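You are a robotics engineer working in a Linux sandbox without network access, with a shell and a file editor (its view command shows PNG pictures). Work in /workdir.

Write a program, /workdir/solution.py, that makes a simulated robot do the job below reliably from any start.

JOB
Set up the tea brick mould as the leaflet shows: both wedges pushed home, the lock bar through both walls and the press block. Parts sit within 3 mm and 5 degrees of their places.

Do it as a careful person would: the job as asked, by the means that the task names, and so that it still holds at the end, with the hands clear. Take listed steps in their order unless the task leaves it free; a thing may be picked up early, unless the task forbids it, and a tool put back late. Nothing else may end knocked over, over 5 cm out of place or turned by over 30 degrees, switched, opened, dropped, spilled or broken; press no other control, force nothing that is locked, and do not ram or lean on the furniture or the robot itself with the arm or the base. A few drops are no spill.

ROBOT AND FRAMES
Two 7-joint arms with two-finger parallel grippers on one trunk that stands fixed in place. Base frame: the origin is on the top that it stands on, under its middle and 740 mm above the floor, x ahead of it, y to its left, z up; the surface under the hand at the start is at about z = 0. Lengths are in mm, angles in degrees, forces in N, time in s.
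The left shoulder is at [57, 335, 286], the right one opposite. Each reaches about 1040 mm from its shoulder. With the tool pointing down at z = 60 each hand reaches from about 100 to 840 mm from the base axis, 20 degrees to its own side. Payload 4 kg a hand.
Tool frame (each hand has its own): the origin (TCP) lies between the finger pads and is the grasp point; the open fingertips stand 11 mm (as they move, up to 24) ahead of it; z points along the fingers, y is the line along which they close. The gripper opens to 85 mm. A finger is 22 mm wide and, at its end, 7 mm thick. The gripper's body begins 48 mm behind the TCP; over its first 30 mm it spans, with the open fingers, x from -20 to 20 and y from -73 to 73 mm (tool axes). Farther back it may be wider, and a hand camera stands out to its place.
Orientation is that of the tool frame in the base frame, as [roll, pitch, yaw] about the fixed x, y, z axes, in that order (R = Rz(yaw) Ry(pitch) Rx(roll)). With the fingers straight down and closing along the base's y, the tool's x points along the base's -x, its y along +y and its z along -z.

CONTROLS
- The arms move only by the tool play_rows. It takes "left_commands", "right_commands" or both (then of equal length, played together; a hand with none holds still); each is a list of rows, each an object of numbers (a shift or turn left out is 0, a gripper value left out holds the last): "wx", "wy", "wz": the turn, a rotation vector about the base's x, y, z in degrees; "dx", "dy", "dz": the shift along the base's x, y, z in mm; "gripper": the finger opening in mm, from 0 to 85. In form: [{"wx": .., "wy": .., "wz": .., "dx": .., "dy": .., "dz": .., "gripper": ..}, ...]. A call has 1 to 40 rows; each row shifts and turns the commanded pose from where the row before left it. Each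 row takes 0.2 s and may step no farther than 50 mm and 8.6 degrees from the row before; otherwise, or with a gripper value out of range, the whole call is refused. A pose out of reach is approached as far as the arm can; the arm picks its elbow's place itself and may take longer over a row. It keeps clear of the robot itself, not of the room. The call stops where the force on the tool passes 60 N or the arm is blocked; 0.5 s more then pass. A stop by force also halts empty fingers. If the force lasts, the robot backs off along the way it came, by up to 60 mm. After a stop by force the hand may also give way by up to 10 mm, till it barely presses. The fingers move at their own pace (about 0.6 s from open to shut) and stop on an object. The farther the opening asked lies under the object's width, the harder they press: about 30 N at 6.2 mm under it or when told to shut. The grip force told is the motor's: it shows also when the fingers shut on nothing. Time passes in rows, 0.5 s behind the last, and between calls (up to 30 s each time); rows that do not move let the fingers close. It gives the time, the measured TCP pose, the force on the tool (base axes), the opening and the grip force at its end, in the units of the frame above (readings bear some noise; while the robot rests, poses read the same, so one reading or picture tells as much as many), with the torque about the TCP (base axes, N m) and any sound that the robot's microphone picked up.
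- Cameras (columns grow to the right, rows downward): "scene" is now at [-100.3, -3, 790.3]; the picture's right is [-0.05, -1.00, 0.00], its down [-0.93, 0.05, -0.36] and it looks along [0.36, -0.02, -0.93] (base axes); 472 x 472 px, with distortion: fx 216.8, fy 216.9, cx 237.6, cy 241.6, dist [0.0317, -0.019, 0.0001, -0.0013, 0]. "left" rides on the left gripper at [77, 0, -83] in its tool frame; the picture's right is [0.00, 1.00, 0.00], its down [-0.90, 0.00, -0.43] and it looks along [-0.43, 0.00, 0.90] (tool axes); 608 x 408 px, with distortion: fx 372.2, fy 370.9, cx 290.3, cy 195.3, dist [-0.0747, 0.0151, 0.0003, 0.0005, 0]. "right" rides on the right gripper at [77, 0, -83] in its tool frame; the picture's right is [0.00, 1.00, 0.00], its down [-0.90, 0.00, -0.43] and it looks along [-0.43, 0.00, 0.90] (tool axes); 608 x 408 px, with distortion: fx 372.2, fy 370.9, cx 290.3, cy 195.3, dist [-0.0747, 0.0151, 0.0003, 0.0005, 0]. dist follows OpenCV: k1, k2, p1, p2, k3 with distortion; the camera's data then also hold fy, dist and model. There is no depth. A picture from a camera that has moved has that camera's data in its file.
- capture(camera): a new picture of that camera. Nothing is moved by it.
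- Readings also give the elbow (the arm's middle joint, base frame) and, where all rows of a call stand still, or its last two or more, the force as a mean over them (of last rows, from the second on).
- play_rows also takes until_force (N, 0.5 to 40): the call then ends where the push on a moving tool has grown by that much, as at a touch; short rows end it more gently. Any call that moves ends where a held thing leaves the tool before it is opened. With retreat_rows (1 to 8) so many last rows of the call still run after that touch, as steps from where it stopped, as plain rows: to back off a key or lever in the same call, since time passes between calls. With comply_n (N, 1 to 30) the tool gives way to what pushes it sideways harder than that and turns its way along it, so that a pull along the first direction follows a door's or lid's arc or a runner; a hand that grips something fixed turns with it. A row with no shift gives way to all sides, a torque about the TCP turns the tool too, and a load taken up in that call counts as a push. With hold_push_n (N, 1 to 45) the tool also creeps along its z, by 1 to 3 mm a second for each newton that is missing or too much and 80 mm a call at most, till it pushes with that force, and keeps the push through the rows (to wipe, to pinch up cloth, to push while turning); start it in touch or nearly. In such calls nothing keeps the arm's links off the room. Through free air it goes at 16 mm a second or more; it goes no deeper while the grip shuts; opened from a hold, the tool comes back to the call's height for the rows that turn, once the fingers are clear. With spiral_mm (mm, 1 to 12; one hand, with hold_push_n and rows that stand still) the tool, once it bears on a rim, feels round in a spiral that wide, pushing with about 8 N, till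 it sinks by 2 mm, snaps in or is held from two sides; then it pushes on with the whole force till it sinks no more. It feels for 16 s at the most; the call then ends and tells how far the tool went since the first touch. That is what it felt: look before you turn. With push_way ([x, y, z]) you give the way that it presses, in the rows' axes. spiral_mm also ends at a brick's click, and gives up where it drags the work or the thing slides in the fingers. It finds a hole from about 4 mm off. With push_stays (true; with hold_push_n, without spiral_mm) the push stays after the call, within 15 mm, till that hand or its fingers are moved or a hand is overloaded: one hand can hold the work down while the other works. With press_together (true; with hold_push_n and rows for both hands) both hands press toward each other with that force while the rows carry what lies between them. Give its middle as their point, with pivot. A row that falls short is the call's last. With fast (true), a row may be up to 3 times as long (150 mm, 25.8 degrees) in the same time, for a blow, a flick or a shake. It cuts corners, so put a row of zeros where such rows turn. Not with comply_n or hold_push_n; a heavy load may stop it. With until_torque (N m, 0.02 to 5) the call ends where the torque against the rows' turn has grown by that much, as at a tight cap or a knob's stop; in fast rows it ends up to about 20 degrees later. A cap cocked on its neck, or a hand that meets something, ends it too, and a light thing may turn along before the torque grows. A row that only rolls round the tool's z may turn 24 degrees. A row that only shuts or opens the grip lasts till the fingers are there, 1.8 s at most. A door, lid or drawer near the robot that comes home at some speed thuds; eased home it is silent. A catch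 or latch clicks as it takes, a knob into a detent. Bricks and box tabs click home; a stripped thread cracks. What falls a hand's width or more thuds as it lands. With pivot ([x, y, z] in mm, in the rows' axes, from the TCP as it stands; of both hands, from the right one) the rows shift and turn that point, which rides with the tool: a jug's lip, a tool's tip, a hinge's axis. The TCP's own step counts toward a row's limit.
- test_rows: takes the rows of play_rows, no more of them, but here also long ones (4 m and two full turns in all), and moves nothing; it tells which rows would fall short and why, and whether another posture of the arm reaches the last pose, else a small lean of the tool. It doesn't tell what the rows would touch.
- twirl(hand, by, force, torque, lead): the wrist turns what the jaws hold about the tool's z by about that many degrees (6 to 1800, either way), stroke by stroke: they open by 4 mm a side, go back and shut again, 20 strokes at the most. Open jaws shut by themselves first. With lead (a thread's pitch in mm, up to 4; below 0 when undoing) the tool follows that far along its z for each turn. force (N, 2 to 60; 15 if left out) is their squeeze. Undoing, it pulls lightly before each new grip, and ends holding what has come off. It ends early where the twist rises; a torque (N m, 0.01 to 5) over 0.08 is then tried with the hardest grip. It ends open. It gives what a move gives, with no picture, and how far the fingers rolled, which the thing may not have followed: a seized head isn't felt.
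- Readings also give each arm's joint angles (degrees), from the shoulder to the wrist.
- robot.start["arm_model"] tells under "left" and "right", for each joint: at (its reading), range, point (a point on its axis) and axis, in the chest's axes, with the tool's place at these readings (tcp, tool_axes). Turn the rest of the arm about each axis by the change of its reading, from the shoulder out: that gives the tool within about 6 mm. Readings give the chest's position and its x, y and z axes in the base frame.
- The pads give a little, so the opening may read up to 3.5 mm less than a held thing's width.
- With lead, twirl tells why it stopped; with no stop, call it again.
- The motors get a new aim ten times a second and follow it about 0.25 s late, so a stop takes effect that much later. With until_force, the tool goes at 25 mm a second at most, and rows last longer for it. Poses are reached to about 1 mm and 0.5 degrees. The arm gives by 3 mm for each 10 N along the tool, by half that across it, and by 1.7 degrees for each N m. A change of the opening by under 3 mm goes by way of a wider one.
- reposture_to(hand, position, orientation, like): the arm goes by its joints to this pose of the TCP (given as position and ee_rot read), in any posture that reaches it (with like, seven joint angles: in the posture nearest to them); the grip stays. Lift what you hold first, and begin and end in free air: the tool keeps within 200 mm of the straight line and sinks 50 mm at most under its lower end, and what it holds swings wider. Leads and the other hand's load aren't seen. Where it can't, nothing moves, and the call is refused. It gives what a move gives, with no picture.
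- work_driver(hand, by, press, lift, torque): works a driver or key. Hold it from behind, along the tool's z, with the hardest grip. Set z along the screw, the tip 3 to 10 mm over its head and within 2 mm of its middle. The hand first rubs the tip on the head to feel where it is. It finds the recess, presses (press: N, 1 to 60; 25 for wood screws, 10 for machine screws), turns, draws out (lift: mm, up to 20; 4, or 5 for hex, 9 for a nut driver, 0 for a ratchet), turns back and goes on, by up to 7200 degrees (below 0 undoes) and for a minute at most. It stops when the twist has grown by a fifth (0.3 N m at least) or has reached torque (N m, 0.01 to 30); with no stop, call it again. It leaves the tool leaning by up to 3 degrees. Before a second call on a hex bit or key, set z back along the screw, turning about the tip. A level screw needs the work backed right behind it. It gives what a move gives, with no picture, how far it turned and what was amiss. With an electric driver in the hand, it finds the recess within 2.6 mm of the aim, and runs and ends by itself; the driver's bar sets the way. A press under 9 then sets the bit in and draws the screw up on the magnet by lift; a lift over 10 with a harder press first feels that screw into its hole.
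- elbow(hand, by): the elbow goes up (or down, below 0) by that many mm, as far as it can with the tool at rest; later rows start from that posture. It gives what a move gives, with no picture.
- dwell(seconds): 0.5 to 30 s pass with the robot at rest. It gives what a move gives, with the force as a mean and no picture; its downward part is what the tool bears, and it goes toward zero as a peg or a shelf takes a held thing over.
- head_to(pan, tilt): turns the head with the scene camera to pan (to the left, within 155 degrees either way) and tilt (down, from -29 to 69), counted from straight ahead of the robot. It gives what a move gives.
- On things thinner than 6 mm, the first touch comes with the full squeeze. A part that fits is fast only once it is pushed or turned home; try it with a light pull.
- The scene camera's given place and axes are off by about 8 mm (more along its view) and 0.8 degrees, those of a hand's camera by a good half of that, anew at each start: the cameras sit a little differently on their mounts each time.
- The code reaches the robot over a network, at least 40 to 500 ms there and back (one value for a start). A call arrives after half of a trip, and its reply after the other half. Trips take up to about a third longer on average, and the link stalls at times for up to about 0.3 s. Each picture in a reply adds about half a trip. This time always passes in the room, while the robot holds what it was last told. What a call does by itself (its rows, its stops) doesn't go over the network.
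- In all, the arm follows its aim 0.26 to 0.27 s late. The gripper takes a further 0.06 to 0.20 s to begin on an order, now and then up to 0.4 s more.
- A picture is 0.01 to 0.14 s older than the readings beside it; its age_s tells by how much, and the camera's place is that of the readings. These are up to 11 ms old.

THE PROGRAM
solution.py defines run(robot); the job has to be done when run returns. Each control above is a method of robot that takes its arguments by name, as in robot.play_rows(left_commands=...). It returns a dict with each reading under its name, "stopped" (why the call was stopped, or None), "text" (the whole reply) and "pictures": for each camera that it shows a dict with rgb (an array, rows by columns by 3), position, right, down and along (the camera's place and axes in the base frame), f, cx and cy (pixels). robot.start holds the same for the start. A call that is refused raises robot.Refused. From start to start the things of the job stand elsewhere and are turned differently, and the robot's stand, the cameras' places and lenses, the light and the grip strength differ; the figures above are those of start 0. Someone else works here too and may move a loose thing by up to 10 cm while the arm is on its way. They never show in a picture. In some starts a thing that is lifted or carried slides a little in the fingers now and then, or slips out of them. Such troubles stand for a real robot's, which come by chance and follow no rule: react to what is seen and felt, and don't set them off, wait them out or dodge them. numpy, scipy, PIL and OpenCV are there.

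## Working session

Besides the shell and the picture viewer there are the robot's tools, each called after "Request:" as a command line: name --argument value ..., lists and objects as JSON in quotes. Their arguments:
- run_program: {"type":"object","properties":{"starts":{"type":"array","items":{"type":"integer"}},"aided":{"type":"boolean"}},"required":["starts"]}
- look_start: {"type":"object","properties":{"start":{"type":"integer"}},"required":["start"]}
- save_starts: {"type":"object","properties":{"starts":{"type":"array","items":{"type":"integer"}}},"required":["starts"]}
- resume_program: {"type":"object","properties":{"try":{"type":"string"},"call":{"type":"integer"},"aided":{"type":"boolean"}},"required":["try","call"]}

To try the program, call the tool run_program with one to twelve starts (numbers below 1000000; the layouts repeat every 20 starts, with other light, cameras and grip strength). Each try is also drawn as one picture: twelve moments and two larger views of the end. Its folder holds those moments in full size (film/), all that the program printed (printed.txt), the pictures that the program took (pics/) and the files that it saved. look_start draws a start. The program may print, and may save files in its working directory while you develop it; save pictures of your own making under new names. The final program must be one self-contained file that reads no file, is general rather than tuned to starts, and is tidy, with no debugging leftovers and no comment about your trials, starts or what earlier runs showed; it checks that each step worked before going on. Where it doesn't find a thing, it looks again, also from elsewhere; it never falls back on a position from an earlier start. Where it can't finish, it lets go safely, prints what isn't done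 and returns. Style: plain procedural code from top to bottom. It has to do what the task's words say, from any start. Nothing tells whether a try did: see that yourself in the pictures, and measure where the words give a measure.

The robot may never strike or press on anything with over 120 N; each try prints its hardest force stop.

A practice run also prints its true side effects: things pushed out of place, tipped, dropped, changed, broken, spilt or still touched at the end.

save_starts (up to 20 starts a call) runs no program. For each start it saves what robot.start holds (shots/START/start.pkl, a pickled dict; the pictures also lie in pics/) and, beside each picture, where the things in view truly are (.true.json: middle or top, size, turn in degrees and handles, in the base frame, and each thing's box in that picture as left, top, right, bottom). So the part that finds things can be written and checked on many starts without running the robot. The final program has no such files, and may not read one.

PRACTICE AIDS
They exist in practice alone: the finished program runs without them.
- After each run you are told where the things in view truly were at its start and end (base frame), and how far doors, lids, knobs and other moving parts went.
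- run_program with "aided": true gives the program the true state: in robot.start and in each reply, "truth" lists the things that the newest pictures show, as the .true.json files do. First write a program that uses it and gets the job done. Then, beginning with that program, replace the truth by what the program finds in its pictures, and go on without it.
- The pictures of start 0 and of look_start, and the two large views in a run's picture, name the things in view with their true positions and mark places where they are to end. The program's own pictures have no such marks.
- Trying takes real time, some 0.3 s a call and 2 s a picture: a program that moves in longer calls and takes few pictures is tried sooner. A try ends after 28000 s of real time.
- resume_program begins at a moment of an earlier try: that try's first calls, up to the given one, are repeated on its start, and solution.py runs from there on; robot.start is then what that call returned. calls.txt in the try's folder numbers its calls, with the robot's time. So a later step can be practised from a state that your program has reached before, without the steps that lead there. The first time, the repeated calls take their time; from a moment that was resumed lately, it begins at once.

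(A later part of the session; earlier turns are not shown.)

Request:
run_program --starts '[80,81,82,83,84,85,86,87,88,89]' --aided true

```text
start 80: the program ran to its end; ended at 892 s after 293 calls; force stops 0; side effects: none; picture: runs/027_start80/film.png
truly, at the start (base frame, mm): iron mould bed middle [194.0, 90.0, 19.0], turned 112.0 degrees; brass pattern plate middle [262.0, 268.0, 6.0], turned 53.0 degrees; long mould wall middle [364.0, 216.0, 36.0], turned -86.0 degrees; short mould wall middle [455.0, 310.0, 18.0], turned -59.0 degrees; dark wedge middle [410.0, 252.0, 19.0], turned 59.0 degrees; long mould wall middle [329.0, -112.0, 36.0], turned -96.0 degrees; short mould wall middle [386.0, -220.0, 18.0], turned 173.0 degrees; dark wedge middle [87.0, -236.0, 19.0], turned -134.0 degrees; press block middle [147.0, -75.0, 31.0], turned -179.0 degrees; steel lock bar middle [350.0, 43.0, 5.0], turned -158.0 degrees; brick mould leaflet middle [544.0, 60.0, 133.0], turned -90.0 degrees; flask collar middle [300.0, -435.0, 15.0], turned -90.0 degrees
truly, at the end (base frame, mm): iron mould bed middle [194.0, 90.0, 19.0], turned 112.0 degrees; brass pattern plate middle [194.0, 90.0, 21.0], turned -68.0 degrees; long mould wall middle [226.0, 104.0, 46.0], turned -68.0 degrees; short mould wall middle [396.0, -296.0, 6.0], turned -3.0 degrees; dark wedge middle [410.0, 252.0, 19.0], turned 59.0 degrees; long mould wall middle [162.0, 77.0, 46.0], turned 112.0 degrees; short mould wall middle [212.0, 45.0, 36.0], turned 113.0 degrees; dark wedge middle [87.0, -236.0, 19.0], turned -134.0 degrees; press block middle [147.0, -75.0, 31.0], turned -179.0 degrees; steel lock bar middle [350.0, 43.0, 5.0], turned -158.0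 degrees; leaf basket middle [310.0, -780.0, 27.0], turned -90.0 degrees; glass flask middle [245.0, -650.0, 60.0], turned -90.0 degrees; tea flask leaflet middle [489.0, -650.0, 133.0], turned -90.0 degrees; bamboo flask cap middle [325.0, -535.0, 17.0], turned -90.0 degrees; grip sleeve middle [205.0, -515.0, 28.0], turned -90.0 degrees
Setback: the short wall slipped out of the fingers
Setback: the left arm cannot go there: it found no way there; nothing moved
Setback: the left arm cannot go there: it found no way there; nothing moved
Setback: the left arm cannot go there: it found no way there; nothing moved
Setback: the left arm cannot go there: it found no way there; nothing moved
Setback: the left arm cannot go there: it found no way there; nothing moved
Setback: the left arm cannot go there: it found no way there; nothing moved
Not done: short wall, wedge, wedge, press block, lock bar
Setback: the left arm cannot go there: it found no way there; nothing moved

start 81: the program ran to its end; ended at 1605 s after 478 calls; force stops 0; side effects: none; picture: runs/027_start81/film.png
truly, at the start (base frame, mm): iron mould bed middle [311.0, 29.0, 19.0], turned -93.0 degrees; brass pattern plate middle [136.0, 92.0, 6.0], turned -2.0 degrees; long mould wall middle [419.0, 245.0, 36.0], turned -91.0 degrees; short mould wall middle [178.0, 307.0, 18.0], turned 63.0 degrees; dark wedge middle [200.0, 209.0, 19.0], turned -137.0 degrees; long mould wall middle [358.0, -226.0, 36.0], turned -90.0 degrees; short mould wall middle [289.0, -139.0, 18.0], turned 110.0 degrees; dark wedge middle [196.0, -103.0, 19.0], turned -26.0 degrees; press block middle [138.0, -200.0, 31.0], turned 16.0 degrees; steel lock bar middle [429.0, 8.0, 5.0], turned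 3.0 degrees; brick mould leaflet middle [555.0, -46.0, 133.0], turned -92.0 degrees
truly, at the end (base frame, mm): iron mould bed middle [311.0, 29.0, 19.0], turned -93.0 degrees; long mould wall middle [345.0, 27.0, 46.0], turned -93.0 degrees; short mould wall middle [313.0, 77.0, 36.0], turned 87.0 degrees; dark wedge middle [260.0, 31.0, 37.0], turned 87.0 degrees; long mould wall middle [276.0, 30.0, 46.0], turned 88.0 degrees; short mould wall middle [309.0, -20.0, 36.0], turned 87.0 degrees; press block middle [311.0, 28.0, 71.0], turned 87.0 degrees; steel lock bar middle [310.0, 29.0, 66.0], turned -92.0 degrees; glass flask middle [295.0, -700.0, 60.0], turned -90.0 degrees; tea tin middle [290.0, 790.0, 34.0], turned 90.0 degrees; leaf basket middle [360.0, -830.0, 27.0], turned -90.0 degrees; tea flask leaflet middle [539.0, -700.0, 133.0], turned -90.0 degrees; grip sleeve middle [255.0, -565.0, 28.0], turned -90.0 degrees; bamboo flask cap middle [375.0, -585.0, 17.0], turned -90.0 degrees
Setback: the plate slipped out of the fingers
Setback: the lock bar slipped out of the fingers
Setback: the lock bar slipped out of the fingers
The mould is set up.

start 82: the program ran to its end; ended at 644 s after 264 calls; force stops 0; side effects: none; picture: runs/027_start82/film.png
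truly, at the start (base frame, mm): iron mould bed middle [330.0, -111.0, 19.0], turned 107.0 degrees; brass pattern plate middle [138.0, 71.0, 6.0], turned -93.0 degrees; long mould wall middle [357.0, 72.0, 36.0], turned -72.0 degrees; short mould wall middle [433.0, 133.0, 18.0], turned -74.0 degrees; dark wedge middle [280.0, 30.0, 19.0], turned 127.0 degrees; long mould wall middle [410.0, -328.0, 36.0], turned -91.0 degrees; short mould wall middle [267.0, -444.0, 18.0], turned 132.0 degrees; dark wedge middle [204.0, -328.0, 19.0], turned 54.0 degrees; press block middle [56.0, -174.0, 31.0], turned 31.0 degrees; steel lock bar middle [452.0, -18.0, 5.0], turned -4.0 degrees; flask collar middle [350.0, -585.0, 15.0], turned -90.0 degrees; bamboo flask cap middle [375.0, -685.0, 17.0], turned -90.0 degrees; tea flask leaflet middle [539.0, -800.0, 133.0], turned -90.0 degrees; brick mould leaflet middle [598.0, -72.0, 133.0], turned -88.0 degrees; glass flask middle [295.0, -800.0, 60.0], turned -90.0 degrees; leaf basket middle [360.0, -930.0, 27.0], turned -90.0 degrees
truly, at the end (base frame, mm): iron mould bed middle [330.0, -112.0, 19.0], turned 107.0 degrees; long mould wall middle [297.0, -122.0, 46.0], turned 107.0 degrees; short mould wall middle [317.0, -65.0, 36.0], turned 107.0 degrees; dark wedge middle [282.0, -127.0, 37.0], turned 107.0 degrees; long mould wall middle [364.0, -101.0, 46.0], turned -73.0 degrees; short mould wall middle [344.0, -157.0, 36.0], turned 107.0 degrees; press block middle [330.0, -112.0, 71.0], turned 107.0 degrees; steel lock bar middle [331.0, -112.0, 66.0], turned -73.0 degrees; tea tin lid middle [290.0, 690.0, 81.0], turned 90.0 degrees; glass flask middle [295.0, -800.0, 60.0], turned -90.0 degrees; tea tin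 middle [290.0, 690.0, 34.0], turned 90.0 degrees; grip sleeve middle [255.0, -665.0, 28.0], turned -90.0 degrees; bamboo flask cap middle [375.0, -685.0, 17.0], turned -90.0 degrees; tea flask leaflet middle [539.0, -800.0, 133.0], turned -90.0 degrees; flask collar middle [350.0, -585.0, 15.0], turned -90.0 degrees
The mould is set up.

start 83: the program ran to its end; ended at 1507 s after 475 calls; force stops 0; side effects: none; picture: runs/027_start83/film.png
truly, at the start (base frame, mm): iron mould bed middle [214.0, 427.0, 19.0], turned -76.0 degrees; brass pattern plate middle [132.0, 651.0, 6.0], turned 40.0 degrees; long mould wall middle [350.0, 635.0, 36.0], turned -98.0 degrees; short mould wall middle [422.0, 507.0, 18.0], turned -110.0 degrees; dark wedge middle [274.0, 605.0, 19.0], turned 167.0 degrees; long mould wall middle [283.0, 189.0, 36.0], turned -62.0 degrees; short mould wall middle [163.0, 560.0, 18.0], turned 71.0 degrees; dark wedge middle [430.0, 445.0, 19.0], turned -177.0 degrees; press block middle [127.0, 139.0, 31.0], turned -33.0 degrees; steel lock bar middle [352.0, 423.0, 5.0], turned 12.0 degrees; flask collar middle [350.0, -85.0, 15.0], turned -90.0 degrees; grip sleeve middle [255.0, -165.0, 28.0], turned -90.0 degrees; bamboo flask cap middle [375.0, -185.0, 17.0], turned -90.0 degrees
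truly, at the end (base frame, mm): iron mould bed middle [214.0, 427.0, 19.0], turned -76.0 degrees; long mould wall middle [180.0, 419.0, 46.0], turned 104.0 degrees; short mould wall middle [202.0, 474.0, 36.0], turned 104.0 degrees; long mould wall middle [248.0, 435.0, 46.0], turned -76.0 degrees; short mould wall middle [225.0, 380.0, 36.0], turned 104.0 degrees; dark wedge middle [263.0, 439.0, 37.0], turned -76.0 degrees; press block middle [213.0, 428.0, 71.0], turned 104.0 degrees; steel lock bar middle [213.0, 427.0, 66.0], turned 103.0 degrees
Setback: the plate slipped out of the fingers
Setback: the press block has shifted in the fingers
The mould is set up.

start 84: the program ran to its end; ended at 794 s after 289 calls; force stops 0; side effects: none; picture: runs/027_start84/film.png
truly, at the start (base frame, mm): iron mould bed middle [271.0, 20.0, 19.0], turned 179.0 degrees; brass pattern plate middle [101.0, 115.0, 6.0], turned -120.0 degrees; long mould wall middle [382.0, 209.0, 36.0], turned -97.0 degrees; short mould wall middle [315.0, 276.0, 18.0], turned -129.0 degrees; dark wedge middle [429.0, 38.0, 19.0], turned 99.0 degrees; long mould wall middle [371.0, -163.0, 36.0], turned -112.0 degrees; short mould wall middle [95.0, -19.0, 18.0], turned 161.0 degrees; dark wedge middle [285.0, -144.0, 19.0], turned 146.0 degrees; press block middle [194.0, -261.0, 31.0], turned -82.0 degrees; steel lock bar middle [475.0, -251.0, 5.0], turned 159.0 degrees; brick mould leaflet middle [580.0, 55.0, 133.0], turned -83.0 degrees; flask collar middle [350.0, -485.0, 15.0], turned -90.0 degrees
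truly, at the end (base frame, mm): iron mould bed middle [271.0, 20.0, 19.0], turned 179.0 degrees; long mould wall middle [272.0, 54.0, 46.0], turned -1.0 degrees; short mould wall middle [319.0, 18.0, 36.0], turned 179.0 degrees; dark wedge middle [270.0, -31.0, 37.0], turned 179.0 degrees; long mould wall middle [269.0, -15.0, 46.0], turned 179.0 degrees; short mould wall middle [222.0, 21.0, 36.0], turned -2.0 degrees; dark wedge middle [272.0, 70.0, 37.0], turned -1.0 degrees; press block middle [270.0, 19.0, 71.0], turned -1.0 degrees; steel lock bar middle [271.0, 18.0, 66.0], turned -2.0 degrees; glass flask middle [295.0, -700.0, 60.0], turned -90.0 degrees; tea tin middle [290.0, 790.0, 34.0], turned 90.0 degrees; leaf basket middle [360.0, -830.0, 27.0], turned -90.0 degrees; tea flask leaflet middle [539.0, -700.0, 133.0], turned -90.0 degrees; grip sleeve middle [255.0, -565.0, 28.0], turned -90.0 degrees; bamboo flask cap middle [375.0, -585.0, 17.0], turned -90.0 degrees
The mould is set up.

start 85: the program ran to its end; ended at 735 s after 267 calls; force stops 0; side effects: none; picture: runs/027_start85/film.png
truly, at the start (base frame, mm): iron mould bed middle [314.0, -122.0, 19.0], turned -89.0 degrees; brass pattern plate middle [278.0, 144.0, 6.0], turned -149.0 degrees; long mould wall middle [453.0, 68.0, 36.0], turned -95.0 degrees; short mould wall middle [330.0, 42.0, 18.0], turned -55.0 degrees; dark wedge middle [125.0, -12.0, 19.0], turned 66.0 degrees; long mould wall middle [432.0, -323.0, 36.0], turned -66.0 degrees; short mould wall middle [179.0, -210.0, 18.0], turned -47.0 degrees; dark wedge middle [217.0, -6.0, 19.0], turned -161.0 degrees; press block middle [297.0, -370.0, 31.0], turned -152.0 degrees; steel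 lock bar middle [431.0, -106.0, 5.0], turned -15.0 degrees; flask collar middle [350.0, -585.0, 15.0], turned -90.0 degrees; bamboo flask cap middle [375.0, -685.0, 17.0], turned -90.0 degrees; tea flask leaflet middle [539.0, -800.0, 133.0], turned -90.0 degrees; brick mould leaflet middle [598.0, -107.0, 133.0], turned -90.0 degrees; glass flask middle [295.0, -800.0, 60.0], turned -90.0 degrees; leaf basket middle [360.0, -930.0, 27.0], turned -90.0 degrees
truly, at the end (base frame, mm): iron mould bed middle [314.0, -122.0, 19.0], turned -89.0 degrees; long mould wall middle [348.0, -122.0, 46.0], turned -89.0 degrees; short mould wall middle [314.0, -170.0, 36.0], turned -90.0 degrees; long mould wall middle [280.0, -122.0, 46.0], turned 91.0 degrees; short mould wall middle [313.0, -74.0, 36.0], turned -89.0 degrees; dark wedge middle [263.0, -123.0, 37.0], turned 91.0 degrees; press block middle [314.0, -122.0, 71.0], turned -89.0 degrees; steel lock bar middle [313.0, -122.0, 66.0], turned 90.0 degrees; tea tin lid middle [290.0, 690.0, 81.0], turned 90.0 degrees; glass flask middle [295.0, -800.0, 60.0], turned -90.0 degrees; tea tin middle [290.0, 690.0, 34.0], turned 90.0 degrees; grip sleeve middle [255.0, -665.0, 28.0], turned -90.0 degrees; bamboo flask cap middle [375.0, -685.0, 17.0], turned -90.0 degrees; tea flask leaflet middle [539.0, -800.0, 133.0], turned -90.0 degrees; flask collar middle [350.0, -585.0, 15.0], turned -90.0 degrees; leaf dish middle [70.0, 780.0, -2.0], turned 90.0 degrees
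The mould is set up.

start 86: the program ran to its end; ended at 790 s after 285 calls; force stops 0; side effects: none; picture: runs/027_start86/film.png
truly, at the start (base frame, mm): iron mould bed middle [253.0, -97.0, 19.0], turned 9.0 degrees; brass pattern plate middle [228.0, 81.0, 6.0], turned 166.0 degrees; long mould wall middle [408.0, 163.0, 36.0], turned -64.0 degrees; short mould wall middle [212.0, 240.0, 18.0], turned 97.0 degrees; dark wedge middle [325.0, 229.0, 19.0], turned -89.0 degrees; long mould wall middle [415.0, -238.0, 36.0], turned -121.0 degrees; short mould wall middle [324.0, -359.0, 18.0], turned 91.0 degrees; dark wedge middle [96.0, -236.0, 19.0], turned -172.0 degrees; press block middle [290.0, -289.0, 31.0], turned 7.0 degrees; steel lock bar middle [416.0, -82.0, 5.0], turned 166.0 degrees; brick mould leaflet middle [595.0, 45.0, 133.0], turned -91.0 degrees; flask collar middle [350.0, -535.0, 15.0], turned -90.0 degrees; bamboo flask cap middle [375.0, -635.0, 17.0], turned -90.0 degrees; grip sleeve middle [255.0, -615.0, 28.0], turned -90.0 degrees
truly, at the end (base frame, mm): iron mould bed middle [253.0, -97.0, 19.0], turned 9.0 degrees; long mould wall middle [247.0, -63.0, 46.0], turned 9.0 degrees; short mould wall middle [300.0, -90.0, 36.0], turned -171.0 degrees; dark wedge middle [245.0, -47.0, 37.0], turned 9.0 degrees; long mould wall middle [258.0, -131.0, 46.0], turned -171.0 degrees; short mould wall middle [205.0, -104.0, 36.0], turned -171.0 degrees; dark wedge middle [261.0, -147.0, 37.0], turned -171.0 degrees; press block middle [252.0, -97.0, 71.0], turned -171.0 degrees; steel lock bar middle [253.0, -96.0, 66.0], turned 9.0 degrees; tea tin lid middle [290.0, 740.0, 81.0], turned 90.0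 degrees; glass flask middle [295.0, -750.0, 60.0], turned -90.0 degrees; tea tin middle [290.0, 740.0, 34.0], turned 90.0 degrees; tea flask leaflet middle [539.0, -750.0, 133.0], turned -90.0 degrees; leaf basket middle [360.0, -880.0, 27.0], turned -90.0 degrees; grip sleeve middle [255.0, -615.0, 28.0], turned -90.0 degrees; bamboo flask cap middle [375.0, -635.0, 17.0], turned -90.0 degrees
The mould is set up.

start 87: the program ran to its end; ended at 799 s after 283 calls; force stops 0; side effects: none; picture: runs/027_start87/film.png
truly, at the start (base frame, mm): iron mould bed middle [266.0, 76.0, 19.0], turned -94.0 degrees; brass pattern plate middle [15.0, 127.0, 6.0], turned 134.0 degrees; long mould wall middle [284.0, 272.0, 36.0], turned -65.0 degrees; short mould wall middle [347.0, 215.0, 18.0], turned 3.0 degrees; dark wedge middle [142.0, 32.0, 19.0], turned -32.0 degrees; long mould wall middle [274.0, -127.0, 36.0], turned -84.0 degrees; short mould wall middle [382.0, -79.0, 18.0], turned 171.0 degrees; dark wedge middle [188.0, -159.0, 19.0], turned -156.0 degrees; press block middle [84.0, -211.0, 31.0], turned -98.0 degrees; steel lock bar middle [377.0, 65.0, 5.0], turned -175.0 degrees; brick mould leaflet middle [544.0, 60.0, 133.0], turned -90.0 degrees; flask collar middle [300.0, -435.0, 15.0], turned -90.0 degrees
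truly, at the end (base frame, mm): iron mould bed middle [266.0, 76.0, 19.0], turned -94.0 degrees; long mould wall middle [231.0, 79.0, 46.0], turned 86.0 degrees; short mould wall middle [263.0, 28.0, 36.0], turned 86.0 degrees; dark wedge middle [316.0, 73.0, 37.0], turned -94.0 degrees; long mould wall middle [300.0, 74.0, 46.0], turned -94.0 degrees; short mould wall middle [269.0, 124.0, 36.0], turned -94.0 degrees; dark wedge middle [215.0, 79.0, 37.0], turned 86.0 degrees; press block middle [266.0, 77.0, 71.0], turned 86.0 degrees; steel lock bar middle [266.0, 76.0, 66.0], turned -94.0 degrees; leaf basket middle [310.0, -780.0, 27.0], turned -90.0 degrees; glass flask middle [245.0, -650.0, 60.0], turned -90.0 degrees; tea flask leaflet middle [489.0, -650.0, 133.0], turned -90.0 degrees; bamboo flask cap middle [325.0, -535.0, 17.0], turned -90.0 degrees; grip sleeve middle [205.0, -515.0, 28.0], turned -90.0 degrees
The mould is set up.

start 88: the program ran to its end; ended at 798 s after 287 calls; force stops 0; side effects: none; picture: runs/027_start88/film.png
truly, at the start (base frame, mm): iron mould bed middle [199.0, -42.0, 19.0], turned -19.0 degrees; brass pattern plate middle [197.0, 184.0, 6.0], turned -138.0 degrees; long mould wall middle [362.0, 133.0, 36.0], turned -61.0 degrees; short mould wall middle [289.0, 262.0, 18.0], turned 106.0 degrees; dark wedge middle [385.0, -37.0, 19.0], turned -7.0 degrees; long mould wall middle [366.0, -154.0, 36.0], turned -103.0 degrees; short mould wall middle [396.0, -260.0, 18.0], turned 82.0 degrees; dark wedge middle [171.0, -316.0, 19.0], turned 38.0 degrees; press block middle [256.0, -228.0, 31.0], turned -78.0 degrees; steel lock bar middle [519.0, 172.0, 5.0], turned -164.0 degrees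; flask collar middle [350.0, -535.0, 15.0], turned -90.0 degrees; brick mould leaflet middle [568.0, -145.0, 133.0], turned -97.0 degrees; bamboo flask cap middle [375.0, -635.0, 17.0], turned -90.0 degrees; tea flask leaflet middle [539.0, -750.0, 133.0], turned -90.0 degrees
truly, at the end (base frame, mm): iron mould bed middle [199.0, -42.0, 19.0], turned -19.0 degrees; long mould wall middle [210.0, -9.0, 46.0], turned -20.0 degrees; short mould wall middle [153.0, -26.0, 36.0], turned 160.0 degrees; dark wedge middle [181.0, -89.0, 37.0], turned 160.0 degrees; long mould wall middle [187.0, -74.0, 46.0], turned 160.0 degrees; short mould wall middle [244.0, -58.0, 36.0], turned 160.0 degrees; dark wedge middle [216.0, 6.0, 37.0], turned -19.0 degrees; press block middle [198.0, -42.0, 71.0], turned -20.0 degrees; steel lock bar middle [199.0, -41.0, 66.0], turned 160.0 degrees; tea tin lid middle [290.0, 740.0, 81.0], turned 90.0 degrees; glass flask middle [295.0, -750.0, 60.0], turned -90.0 degrees; tea tin middle [290.0, 740.0, 34.0], turned 90.0 degrees; tea flask leaflet middle [539.0, -750.0, 133.0], turned -90.0 degrees; leaf basket middle [360.0, -880.0, 27.0], turned -90.0 degrees; grip sleeve middle [255.0, -615.0, 28.0], turned -90.0 degrees; bamboo flask cap middle [375.0, -635.0, 17.0], turned -90.0 degrees
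The mould is set up.

start 89: the program ran to its end; ended at 720 s after 268 calls; force stops 0; side effects: none; picture: runs/027_start89/film.png
truly, at the start (base frame, mm): iron mould bed middle [330.0, 9.0, 19.0], turned -174.0 degrees; brass pattern plate middle [295.0, 237.0, 6.0], turned 56.0 degrees; long mould wall middle [412.0, 198.0, 36.0], turned -80.0 degrees; short mould wall middle [187.0, 158.0, 18.0], turned -155.0 degrees; dark wedge middle [356.0, 333.0, 19.0], turned 62.0 degrees; long mould wall middle [394.0, -160.0, 36.0], turned -76.0 degrees; short mould wall middle [414.0, -295.0, 18.0], turned 119.0 degrees; dark wedge middle [233.0, -260.0, 19.0], turned 19.0 degrees; press block middle [153.0, 30.0, 31.0], turned 56.0 degrees; steel lock bar middle [293.0, -163.0, 5.0], turned -71.0 degrees; brick mould leaflet middle [575.0, 37.0, 133.0], turned -85.0 degrees
truly, at the end (base frame, mm): iron mould bed middle [330.0, 9.0, 19.0], turned -174.0 degrees; long mould wall middle [326.0, 44.0, 46.0], turned 6.0 degrees; short mould wall middle [378.0, 13.0, 36.0], turned -174.0 degrees; long mould wall middle [334.0, -25.0, 46.0], turned -174.0 degrees; short mould wall middle [283.0, 3.0, 36.0], turned 6.0 degrees; dark wedge middle [325.0, 59.0, 37.0], turned 6.0 degrees; press block middle [330.0, 8.0, 71.0], turned 6.0 degrees; steel lock bar middle [330.0, 10.0, 66.0], turned 6.0 degrees; glass flask middle [295.0, -700.0, 60.0], turned -90.0 degrees; tea tin middle [290.0, 790.0, 34.0], turned 90.0 degrees; leaf basket middle [360.0, -830.0, 27.0], turned -90.0 degrees; tea flask leaflet middle [539.0, -700.0, 133.0], turned -90.0 degrees; grip sleeve middle [255.0, -565.0, 28.0], turned -90.0 degrees; bamboo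 flask cap middle [375.0, -585.0, 17.0], turned -90.0 degrees
The mould is set up.
```

```bash
cd /workdir && ls runs | tail -15 && cat lg.sh && wc -l src/*.py && W=300 ./lg.sh 027_start80 0 400 "REFUSED|SETBACK|travel|slip" | head -60
```

```text
026_start64
026_start67
026_start68
026_start69
026_start75
027_start80
027_start81
027_start82
027_start83
027_start84
027_start85
027_start86
027_start87
027_start88
027_start89
#!/bin/bash
# usage: lg.sh run from to [pattern]
grep -v "^ *File\|^    " runs/$1/log.txt | sed -E 's/ +/ /g; s/\[ /[/g; s/ \]/]/g; s/\{\} //; s/\{.until_force.: ([0-9]+)\}/uf\1/; s/line_to/L/; s/!! play_rows/!!/; s/-0\. /0 /g; s/\. / /g' | awk -v a=$2 -v b=$3 '{n=substr($1,2)+0; if (n>=a && n<=b) print}' | grep -E "${4:-.}" | cut -c1-${W:-200}
  235 src/a_shapes.py
  180 src/b_fit.py
  259 src/c_find.py
  246 src/d_arm.py
  181 src/e_survey.py
  223 src/f_plan.py
  369 src/g_steps.py
 1693 total
[4 21s] travel left [286.1 450 415.7 180 -20 0.] dq 2
[6 28s] travel left [286.1 150 415.7 180 -20 0.] dq 1
[8 35s] travel left [300 760 380 180 0 60.] dq 1
[8 35s] travel right [286.1 -450 415.7 180 -20 0.] dq 1
[10 42s] travel right [286.1 -150 415.7 180 -20 0.] dq 1
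[13 50s] travel right [218.3 90.8 143.3 180 0 0.] dq 2
[15 55s] travel right [205.1 113.7 143.3 180 0 60.] dq 1
[17 60s] travel right [178.7 113.7 143.3 -180 0 120.] dq 2
[19 68s] travel right [173.2 72.2 143.3 -180 0 -135.] dq 5
[22 81s] travel right [300 -760 380 180 0 -60.] dq 0
[24 90s] travel left [205.1 113.7 143.3 180 0 60.] dq 18
[26 96s] travel left [218.3 90.8 143.3 180 0 0.] dq 2
[28 105s] travel left [178.7 68 143.3 180 0 -120.] dq 3
[30 113s] travel left [173.2 109.5 143.3 180 0 135.] dq 1
[33 151s] travel left [300 760 380 180 0 60.] dq 0
[37 164s] travel right [261.4 268 102.6 -180 0 52.8] dq 1
[46 188s] travel right [194.4 89.8 105 -180 0 -67.5] dq 2
[58 221s] travel right [329.4 -111.7 146.5 180 0 84.] dq 0
[66 247s] travel right [162.5 76.6 158.8 -180 0 -67.5] dq 1
[78 281s] travel right [364.5 216 146.5 180 0 93.8] dq 1
[86 300s] travel right [226.4 102.7 158.8 180 0 112.5] dq 1
[123 371s] travel right [300 -760 380 180 0 -60.] dq 1
[128 387s] travel left [386.4 -219.9 117.5 180 0 -96.8] dq 2
[137 409s] travel left [212.9 45.7 135.8 180 0 -157.7] dq 2
[150 444s] travel left [300 760 380 180 0 60.] dq 0
[156 462s] travel right [440.9 301.9 120.1 180 -10 32.] dq 0
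[164 481s] travel SETBACK the short wall slipped out of the fingers
[164 481s] carry SETBACK the short wall slipped out of the fingers
[171 502s] travel right [300 -760 380 180 0 -60.] dq 4
[173 507s] travel left [286.1 450 415.7 180 -20 0.] dq 1
[175 515s] travel left [286.1 150 415.7 180 -20 0.] dq 0
[177 522s] travel left [300 760 380 180 0 60.] dq 1
[179 528s] travel right [286.1 -450 415.7 180 -20 0.] dq 2
[181 535s] travel right [286.1 -150 415.7 180 -20 0.] dq 0
[183 549s] travel right [300 -760 380 180 0 -60.] dq 1
[184 555s] travel left [406.1 120 415.7 180 -20 0.] dq 7
[186 560s] travel left [406.1 400 415.7 180 -20 0.] dq 1
[188 565s] travel left [236.1 680 415.7 180 -20 0.] dq 6
[190 572s] travel right [406.1 -120 415.7 180 -20 0.] dq 14
[192 577s] travel right [406.1 -400 415.7 180 -20 0.] dq 1
[194 582s] travel right [236.1 -680 415.7 180 -20 0.] dq 2
[196 592s] travel left [186.1 30 415.7 180 -20 0.] dq 6
[198 602s] travel left [336.1 580 415.7 180 -20 0.] dq 3
[200 607s] travel left [356.1 280 415.7 180 -20 0.] dq 1
[202 612s] travel left [300 760 380 180 0 60.] dq 1
[203 622s] travel right [186.1 -30 415.7 180 -20 0.] dq 4
[205 631s] travel right [336.1 -580 415.7 180 -20 0.] dq 4
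[207 637s] travel right [356.1 -280 415.7 180 -20 0.] dq 1
[210 658s] travel right [428.2 235.2 208.8 180 0 -105.] dq 3
[212 664s] travel right [423.1 294 137.6 180 -20 0.] dq 1
[214 674s] travel right [385.9 309.6 125.2 180 15 165.] dq 1
[220 694s] travel right [300 -760 380 180 0 -60.] dq 4
[222 703s] travel left [444 320.4 136.6 180 0 90.] dq 0
[225 714s] travel left [425.9 304.4 137.6 180 -20 -30.] dq 1
[227 720s] travel left [421.1 280.8 136.6 -180 0 -150.] dq 0
[231 753s] travel left [447.1 329.8 98.4 -179.7 20 110.] dq 1
[242 784s] travel left [392 -295 106 180 19.8 180.] dq 2
[252 827s] travel left [395 -226 88 -180 -40 -90.] dq 181
[260 844s] !! REFUSED reposture_to {'hand': 'left', 'position': [465.7579124444723, -283.89057557004577, 129.5576646185968], 'orientation': [-179.99999999999997, 49.973907762083826, 150.0], 'like': [67.95926291894585, 49.56896081332641, 0.0, 87.49005818735907, -89.53173807802456, -28.101200694084042
[261 844s] !! REFUSED reposture_to {'hand': 'left', 'position': [444.6692146088554, -311.7025989009452, 122.17705608228485], 'orientation': [135.59105253660854, -1.330657325618518, 30.09596316639759], 'like': [59.26851892569681, 47.85777850399404, 0.0, 87.83967411378848, -76.66328376552507, -0.51974
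```

```bash
cd /workdir && cat src/d_arm.py
```

```text
# ---------------------------------------------------------------- reach and clearance

SHOULDERS = {'left': np.array([60, 330, 285.8]), 'right': np.array([60, -330, 285.8])}
SIDE = {'left': 1, 'right': -1}
UPPER_ARM, FOREARM, WRIST_TO_TCP = 420.8, 314.4, 309.4
DOWN = frame(roll=180)
HAND_MARGINS = np.array([0, 0, 0, 1, 1, 1, 1, 2, 3, 5, 3, 3])
TRAVEL_FLOOR = 56


def joints_for(hand, pose):
    """The joint angles that reach a pose (or each of many) with the elbow up; a stretched or folded arm if out of reach."""
    x, y, z = (pose[..., :3, 3] - WRIST_TO_TCP * pose[..., :3, 2] - SHOULDERS[hand]).T
    span = np.clip(np.sqrt(x * x + y * y + z * z), 110, UPPER_ARM + FOREARM - 0.01)
    bend = np.arccos((span ** 2 - UPPER_ARM ** 2 - FOREARM ** 2) / (2 * UPPER_ARM * FOREARM))
    swing = np.arctan2(y, x)
    lean = np.arctan2(np.hypot(x, y), z) - np.arctan2(FOREARM * np.sin(bend), UPPER_ARM + FOREARM * np.cos(bend))
    forearm = Rotation.from_euler('yz', np.transpose([lean + bend, swing]))
    (xx, yx, _), (xy, yy, _), (xz, yz, zz) = (forearm.inv().as_matrix() @ pose[..., :3, :3] * [-1, -1, 1]).T
    sign = np.where(xz >= 0, 1, -1)
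    roll = np.arctan2(sign * yz, sign * xz)
    tilt = sign * np.arccos(np.clip(zz, -1, 1))
    twist = np.arctan2(yx - xy, xx + yy) - roll
    side = SIDE[hand]
    return wrap(np.degrees([-side * swing, lean, 0 * lean, bend, side * roll, tilt, side * twist]))


def pose_for(hand, joints):
    swing, lean, _, bend, roll, tilt, twist = joints
    side = SIDE[hand]
    return (frame(*SHOULDERS[hand], -side * swing, lean) @ frame(z=UPPER_ARM, pitch=bend)
            @ frame(z=FOREARM, yaw=side * roll, pitch=tilt) @ frame(z=WRIST_TO_TCP, yaw=side * twist + 180))


def halfway(hand, start, end):
    return pose_for(hand, (joints_for(hand, start) + joints_for(hand, end)) / 2)


def leeway(hand, pose):
    """Degrees left to the nearest joint limit, or mm from the gripper to a shoulder; below zero where the arm should not go."""
    swing, _, _, bend, roll, tilt, twist = joints_for(hand, pose)
    x, y, z = (pose[..., :3, 3] - 70 * pose[..., :3, 2]).T
    to_shoulder = norm([x - 60, abs(y) - 330, np.maximum(z - 320, 0)], axis=0) - 128
    return np.min([bend - 14, 2 * (142.5 - bend), 112 - abs(tilt), 168 - abs(twist),
                   168 - abs(wrap(roll + twist)), 102 - swing, 150 + swing, to_shoulder], axis=0)


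def column(foot, head, radius):
    ring = radius * np.array([(np.cos(angle), np.sin(angle), 0) for angle in np.arange(16) * np.pi / 8])
    return (np.linspace(foot, head, int(norm(np.subtract(head, foot)) / 15) + 2)[:, None] + ring).reshape(-1, 3)


def obstacles(hand, spared=None):
    """Surface points of all that the hand must keep clear of, each with the margin that it asks for."""
    side = -SIDE[hand]
    robot = np.vstack([column((0, 0, 0), (0, 0, 110), 50), column((0, 0, 110), (-130, 0, 790), 22),
                       column((60, 330, 0), (60, 330, 340), 46), column((60, -330, 0), (60, -330, 340), 46),
                       column((60, 330 * side, 286), (155, 510 * side, 650), 50)])
    groups = [(robot, 20), (STATE['leaflets'], 6)]
    for thing in without(STATE['things'], spared):
        groups.append((apply(thing['pose'], SHAPES[thing['kind']]['surface']), 4 if is_loose(thing) else 1.2))
    return np.vstack([np.insert(points, 3, margin, axis=1) for points, margin in groups])


def box_clearance(boxes, extra, pose, around, floor):
    """The least room left between boxes at a pose and the obstacles or a floor, after their margins."""
    low, high = boxes[:, ::2], boxes[:, 1::2]
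    local = apply(inv(pose), around[:, :3])
    local[:, 1] = abs(local[:, 1])
    near = ((local > low.min(0) - 50) & (local < high.max(0) + 50)).all(1)
    gaps = norm(np.maximum(np.maximum(low[:, None] - local[near], local[near] - high[:, None]), 0), axis=2)
    up = pose[2, :3] * (1, -np.sign(pose[2, 1]), 1)
    heights = pose[2, 3] + np.minimum(low * up, high * up).sum(1) - floor
    return min((gaps - around[near, 3] - extra[:, None]).min(initial=30), (heights - extra).min())


def clearance(pose, opening, around, floor=1.2):
    return box_clearance(hand_boxes(min(opening, 85)), HAND_MARGINS, pose, around, floor)


def load_clearance(kind, pose, around, floor):
    corners = SHAPES[kind]['corners']
    bounds = np.stack([corners.min(0), corners.max(0)], 1).reshape(1, 6)
    return box_clearance(bounds, np.zeros(1), pose, around, floor)


# ---------------------------------------------------------------- moving

def command(control, **arguments):
    STATE['reply'] = getattr(STATE['robot'], control)(**arguments)
    return STATE['reply']


def reading(hand, name):
    return STATE['reply'][f'{hand}_{name}']


def tool_of(hand):
    roll, pitch, yaw = reading(hand, 'ee_rot')
    return frame(*reading(hand, 'position'), yaw, pitch, roll)


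def look(hand):
    picture = STATE['robot'].capture(camera=hand)['pictures'][hand]
    return make_view(picture, hand, tool_of(hand), reading(hand, 'opening'))


def rows_between(start, end, pace):
    shift, turn = difference(start, end)
    count = int(max(norm(shift) / pace, norm(turn) / 7.5)) + 1
    return [dict(zip(('dx', 'dy', 'dz', 'wx', 'wy', 'wz'), map(float, np.r_[shift, turn] / count)))] * count


def follow_load(hand):
    """Carry the held part's pose along with the hand, and notice if the fingers have lost it."""
    load = STATE['load'].get(hand)
    if load:
        load['thing']['pose'] = tool_of(hand) @ load['in_hand']
        if reading(hand, 'opening') < load['width'] - 5:
            del STATE['load'][hand]
            STATE['dropped'].add(load['thing']['kind'])
            raise Setback(f"the {load['thing']['kind']} slipped out of the fingers")


def play(hand, rows, **options):
    """Play any number of rows; tell why they were stopped, if they were."""
    stopped = None
    while rows and not stopped:
        stopped = command('play_rows', **{hand + '_commands': rows[:40]}, **options)['stopped']
        rows = rows[40:]
    follow_load(hand)
    return stopped


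def pause(count, **row):
    return [dict(row, dx=0)] * count


def line_to(hand, pose, pace=20, **options):
    """Go straight to a pose. The arm scatters round its aim by half a millimetre, so a small miss counts only in part."""
    start = tool_of(hand)
    shift, turn = difference(STATE['aim'][hand], start)
    if norm(shift) < 2 and norm(turn) < 1:
        start = moved(STATE['aim'][hand], 0.4 * shift, 0.4 * turn)
    STATE['aim'][hand] = pose
    return play(hand, rows_between(start, pose, pace) + pause(2), **options)


def set_fingers(hand, opening):
    play(hand, pause(3, gripper=float(min(opening, 85))))


def route(hand, start, end, opening, load=None):
    """A free way from start to end: straight moves out, swings by the joints, straight moves in. None if there is none.

    It is a list of poses, each with whether the joints swing to it.
    """
    around = obstacles(hand, load and load['thing'])

    def room(pose, floor):
        gap = clearance(pose, opening, around, floor)
        return min(gap, load_clearance(load['thing']['kind'], pose @ load['in_hand'], around, floor)) if load else gap

    def can_slide(here, there):
        """Never closer to anything than at the outset, or than the margins allow."""
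        shift, least = there[:3, 3] - here[:3, 3], min(0, room(here, -50)) - 1
        steps = np.linspace(0, shift, int(norm(shift) / 25) + 2)
        return leeway(hand, there) > -2 and all(room(moved(here, step), -50) > least for step in steps)

    def can_swing(here, there, needed):
        here, there = joints_for(hand, here), joints_for(hand, there)
        steps = np.linspace(here, there, int(abs(here - there).max() / 3) + 2)
        return all(room(pose_for(hand, joints), TRAVEL_FLOOR) >= needed for joints in steps)

    def exits(pose, height):
        """Straight ways from a pose to about that height, where there is room to swing."""
        top = next((raised(pose, rise) for rise in np.arange(height - pose[2, 3], 0, -10)
                    if leeway(hand, raised(pose, rise)) > 0), pose)
        ways = [[pose, top]]
        for shift in ((90, 0, 0), (70, -70 * np.sign(pose[1, 3]), 0), (-70, 0, 0), (150, 0, 0)):
            ways += [[pose, top, moved(top, shift)], [pose, moved(pose, shift), moved(top, shift)]][:1 + (pose[2, 3] > 110)]
        return [way for way in ways if room(way[-1], TRAVEL_FLOOR) >= 8 and all(map(can_slide, way, way[1:]))]

    lowest = 240 if max(start[2, 3], end[2, 3]) > 330 else 0
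    heights = [height for height in (0, 120, 150, 180, 210, 240, 290, 340, 400) if height >= lowest]
    options = []
    for height in heights:
        for out, back in itertools.product(exits(start, height), exits(end, height)):
            middle = halfway(hand, out[-1], back[-1])
            detours = [[]] + [[moved(middle, (shift, 0, max(0, height - middle[2, 3])))] for shift in (-80, 80, -180)]
            options += [(max(height, 100) + 25 * len(out + back + detour) - 3 * needed, needed, out, detour, back)
                        for detour, needed in itertools.product(detours, (20, 8))]
        for _, needed, out, detour, back in sorted(options, key=lambda option: option[0]):
            swings = [out[-1], *detour, back[-1]]
            if all(leeway(hand, pose) > 0 for pose in detour) and all(map(can_swing, swings, swings[1:], [needed] * 2)):
                return [(pose, False) for pose in out[1:]] + [(pose, True) for pose in swings[1:]] + [
                    (pose, False) for pose in back[-2::-1]]
        options = []
    return None


def swing_to(hand, pose, splits=2):
    """Go to a pose in free air by the joints, ending with the elbow straight up; in shorter swings if that is refused."""
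    angles = Rotation.from_matrix(pose[:3, :3]).as_euler('xyz', degrees=True)
    try:
        stopped = command('reposture_to', hand=hand, position=pose[:3, 3].tolist(), orientation=angles.tolist(),
                          like=joints_for(hand, pose).tolist())['stopped']
    except STATE['robot'].Refused as refusal:
        if not splits:
            raise Setback(f'the {hand} arm cannot go there: {refusal}') from None
        for stop in (halfway(hand, tool_of(hand), pose), pose):
            swing_to(hand, stop, splits - 1)
        return
    follow_load(hand)
    if stopped:
        raise Setback(f'the {hand} hand was held up on its way')


def travel(hand, end, opening=None):
    """Take the hand, with what it holds, to a pose in free air; the fingers change their opening once it has risen."""
    openings = reading(hand, 'opening'), opening or reading(hand, 'opening')
    stops = route(hand, tool_of(hand), end, max(openings), STATE['load'].get(hand))
    if stops is None:
        raise Setback(f'no free way for the {hand} hand')
    for stop, by_joints in stops:
        if max(map(norm, difference(tool_of(hand), stop))) > 3:
            if by_joints:
                swing_to(hand, stop)
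            elif line_to(hand, stop):
                raise Setback(f'the {hand} hand was held up on its way')
        if opening and abs(opening - reading(hand, 'opening')) > 3:
            set_fingers(hand, opening)
    if max(map(norm, difference(tool_of(hand), end))) > 8:
        raise Setback(f'the {hand} hand did not arrive')


def parking_pose(hand):
    return frame(300, 760 * SIDE[hand], 380, 60 * SIDE[hand]) @ DOWN


def make_way_for(hand):
    other = HANDS[hand == 'left']
    if norm(difference(tool_of(other), parking_pose(other))[0]) > 30:
        travel(other, parking_pose(other))
```

```bash
cd /workdir && W=520 ./lg.sh 027_start80 228 275 | head -80
```

```text
[228 720s] look_again 
[228 720s] next_carry ==== short wall left grip [0 20.3 14.8 0 70.4 -90.] roll 0 op 72 cost 4.0 stage [377.1 -295 5.8 90 0 90.]
[229 740s] set_fingers 71.6 -> 72.4 grip 0.1 F [0.5, -0.7, -0.2]
[231 753s] travel left [447.1 329.8 98.4 -179.7 20 110.] dq 1
[233 756s] L (5,) uf6 err [-0.4 -0.4 0 0.1 -0.2 -0.1] F [0.4, 0.4, 0.5] op 72.4
[234 760s] L (5,) uf6 err [-1.1 -1.5 0.9 0.1 -0.2 -0.1] F [-1.3, -0.7, 0.9] op 72.4
[235 761s] L (5,) uf6 err [0.4 0.9 -0.4 0.1 0.3 -0.1] F [0.7, -0.8, -0.7] op 72.4
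[236 763s] set_fingers 0.0 -> 62.8 grip 27.8 F [-0.1, 1.0, 0.2]
[237 766s] L (5,) uf12 err [0.9 0.8 -0.5 0 0 0.] F [-0.6, -0.5, -0.5] op 62.8
[237 766s] pick True
[238 769s] L () err [0.6 1.5 1.3 0 0 0.] F [0.3, 0.3, -0.3] op 62.8
[239 771s] L () err [-1 0.1 -0.4 0 0 0.] F [0.3, 0.9, 1.3] op 62.8
[242 784s] L () err [-0.2 -0.8 -0.1 0.1 0.3 0.1] F [-0.5, -0.1, 0.1] op 62.8
[242 784s] travel left [392 -295 106 180 19.8 180.] dq 2
[243 784s] check_load 0.65 in_hand [20.6 0.1 14 -70.2 0 89.9]
[244 789s] L (5,) uf4 err [1.1 -0.6 -0.4 0.1 0.3 0.3] F [-0.5, 0.5, -1.3] op 62.8
[245 789s] !! touch [-0.1, 0.0, 0.1] []
[245 791s] L (1,) uf3 err [0.7 -0.7 6.3 0 0.2 -0.3] F [-0.1, 0.0, 0.1] op 62.8
[246 793s] set_fingers 69.6 -> 69.6 grip 0.1 F [0.8, 0.5, 0.1]
[247 798s] L (5,) uf12 err [0.1 0.6 -0.4 -0.1 0.1 -0.] F [-0.5, -0.2, 0.0] op 69.6
[247 798s] carry False
[247 798s] next_carry ==== short wall left grip [18.9 22.5 17.9 -90 0 140.] roll 0 op 52 cost 7.1 stage [403.9 -279.5 31.1 60 -90 0.]
[248 812s] set_fingers 51.8 -> 51.4 grip 0.0 F [-0.6, 0.5, -1.1]
[249 815s] L () err [0.1 0.1 2 0.1 0 0.] F [-0.5, 0.5, -0.1] op 51.4
[252 827s] L () err [-0.3 -0.1 0 0.4 0 0.] F [-0.1, -0.8, 0.1] op 51.4
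[252 827s] travel left [395 -226 88 -180 -40 -90.] dq 181
[254 830s] L (5,) uf6 err [0.4 0 0.3 0.4 0 0.] F [-0.8, -0.4, -0.5] op 51.4
[255 834s] L (5,) uf6 err [-0.1 0.3 -0.7 0.1 0.1 -0.] F [0.5, 0.4, 0.0] op 51.4
[256 836s] L (5,) uf6 err [-0.5 -0.3 -0.5 0.1 0.1 -0.] F [0.5, 0.0, -0.4] op 51.4
[257 837s] set_fingers 0.0 -> 36.0 grip 27.6 F [-1.1, -0.6, 0.2]
[258 841s] L (5,) uf12 err [-0.2 0.3 -0.6 0 0 0.] F [0.2, -0.5, -0.3] op 36.0
[258 841s] pick True
[259 844s] L () err [0.7 0.3 0.6 0 0 0.1] F [0.0, 0.9, -0.2] op 36.0
[260 844s] !! REFUSED reposture_to {'hand': 'left', 'position': [465.7579124444723, -283.89057557004577, 129.5576646185968], 'orientation': [-179.99999999999997, 49.973907762083826, 150.0], 'like': [67.95926291894585, 49.56896081332641, 0.0, 87.49005818735907, -89.53173807802456, -28.101200694084042, -117.17546065331464]} it found no way there; nothing moved
[261 844s] !! REFUSED reposture_to {'hand': 'left', 'position': [444.6692146088554, -311.7025989009452, 122.17705608228485], 'orientation': [135.59105253660854, -1.330657325618518, 30.09596316639759], 'like': [59.26851892569681, 47.85777850399404, 0.0, 87.83967411378848, -76.66328376552507, -0.5197423567712462, -11.952055420698429]} it found no way there; nothing moved
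[262 844s] !! REFUSED reposture_to {'hand': 'left', 'position': [422.4546646555618, -302.47003895758024, 120.41252244338477], 'orientation': [148.315998466039, -29.13161895006689, -22.02714816447404], 'like': [54.92314692907229, 47.00218734932787, 0.0, 88.01448207700315, -70.22905660927559, 13.270986811886786, 40.65964719560998]} it found no way there; nothing moved
[262 844s] travel SETBACK the left arm cannot go there: it found no way there; nothing moved
[262 844s] carry SETBACK the left arm cannot go there: it found no way there; nothing moved
[263 847s] L (5,) uf12 err [0.2 -0.1 0.6 0 0 -0.1] F [0.0, -0.7, -0.2] op 36.0
[264 847s] !! REFUSED reposture_to {'hand': 'left', 'position': [395.39366996519107, -277.60033415594313, 107.90000368147193], 'orientation': [-179.9993005483123, -40.00000023632917, -90.04908353678505], 'like': [50.61404034905303, 47.42022023990421, 0.0, 88.43449870531697, -66.52884815149207, 26.431023927547642, 96.34287777966239]} it found no way there; nothing moved
[265 847s] !! REFUSED reposture_to {'hand': 'left', 'position': [395.5203477362137, -277.44814697250325, 115.39145537992113], 'orientation': [179.9913489450866, -40.01372980412269, -90.07792767957052], 'like': [50.57646005478267, 46.699758624051356, 0.0, 88.22846936507301, -64.86556294548026, 26.86550312529701, 94.52845599555116]} it found no way there; nothing moved
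[266 847s] !! REFUSED reposture_to {'hand': 'left', 'position': [395.6031302857209, -277.29834005846686, 119.10599427698847], 'orientation': [179.9933748710386, -40.010242015016395, -90.08985957810384], 'like': [50.557669907647465, 46.33952781612493, 0.0, 88.12545469495109, -64.03392034247436, 27.082742724171737, 93.62124510349548]} it found no way there; nothing moved
[266 847s] travel SETBACK the left arm cannot go there: it found no way there; nothing moved
[267 850s] L (5,) uf12 err [0 0.1 -0.1 0 0 0.] F [-0.3, 0.3, -0.9] op 36.0
[268 850s] !! REFUSED reposture_to {'hand': 'left', 'position': [395.39366996519107, -277.60033415594313, 107.90000368147193], 'orientation': [-179.9993005483123, -40.00000023632917, -90.04908353678505], 'like': [50.61404034905303, 47.42022023990421, 0.0, 88.43449870531697, -66.52884815149207, 26.431023927547642, 96.34287777966239]} it found no way there; nothing moved
[269 850s] !! REFUSED reposture_to {'hand': 'left', 'position': [395.5213681790795, -277.3965202917233, 115.34124113268558], 'orientation': [179.99156923391266, -40.013482790788885, -90.07784535664918], 'like': [50.57301606829333, 46.700709596234475, 0.0, 88.23891560290804, -64.8850483699478, 26.862579466996635, 94.55307605200778]} it found no way there; nothing moved
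[270 850s] !! REFUSED reposture_to {'hand': 'left', 'position': [395.6039097350598, -277.22212719296124, 119.03083901043527], 'orientation': [179.9935418136997, -40.01005896145874, -90.08979635035334], 'like': [50.55250392791348, 46.34095427439962, 0.0, 88.14112405170351, -64.06314847917565, 27.07835723672116, 93.65817518818045]} it found no way there; nothing moved
[270 850s] travel SETBACK the left arm cannot go there: it found no way there; nothing moved
[271 853s] L (5,) uf12 err [0 0 0 0 0 0.] F [-0.2, -0.6, -0.7] op 36.0
[272 853s] !! REFUSED reposture_to {'hand': 'left', 'position': [395.39366996519107, -277.60033415594313, 107.90000368147193], 'orientation': [-179.9993005483123, -40.00000023632917, -90.04908353678505], 'like': [50.61404034905303, 47.42022023990421, 0.0, 88.43449870531697, -66.52884815149207, 26.431023927547642, 96.34287777966239]} it found no way there; nothing moved
[273 853s] !! REFUSED reposture_to {'hand': 'left', 'position': [395.5213681790795, -277.3965202917233, 115.34124113268558], 'orientation': [179.99156923391266, -40.013482790788885, -90.07784535664918], 'like': [50.57301606829333, 46.700709596234475, 0.0, 88.23891560290804, -64.8850483699478, 26.862579466996635, 94.55307605200778]} it found no way there; nothing moved
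[274 853s] !! REFUSED reposture_to {'hand': 'left', 'position': [395.6039097350598, -277.22212719296124, 119.03083901043527], 'orientation': [179.9935418136997, -40.01005896145874, -90.08979635035334], 'like': [50.55250392791348, 46.34095427439962, 0.0, 88.14112405170351, -64.06314847917565, 27.07835723672116, 93.65817518818045]} it found no way there; nothing moved
[274 853s] travel SETBACK the left arm cannot go there: it found no way there; nothing moved
[275 856s] L (5,) uf12 err [0 0 0 0 0 0.] F [0.4, 1.6, -1.2] op 36.0
```

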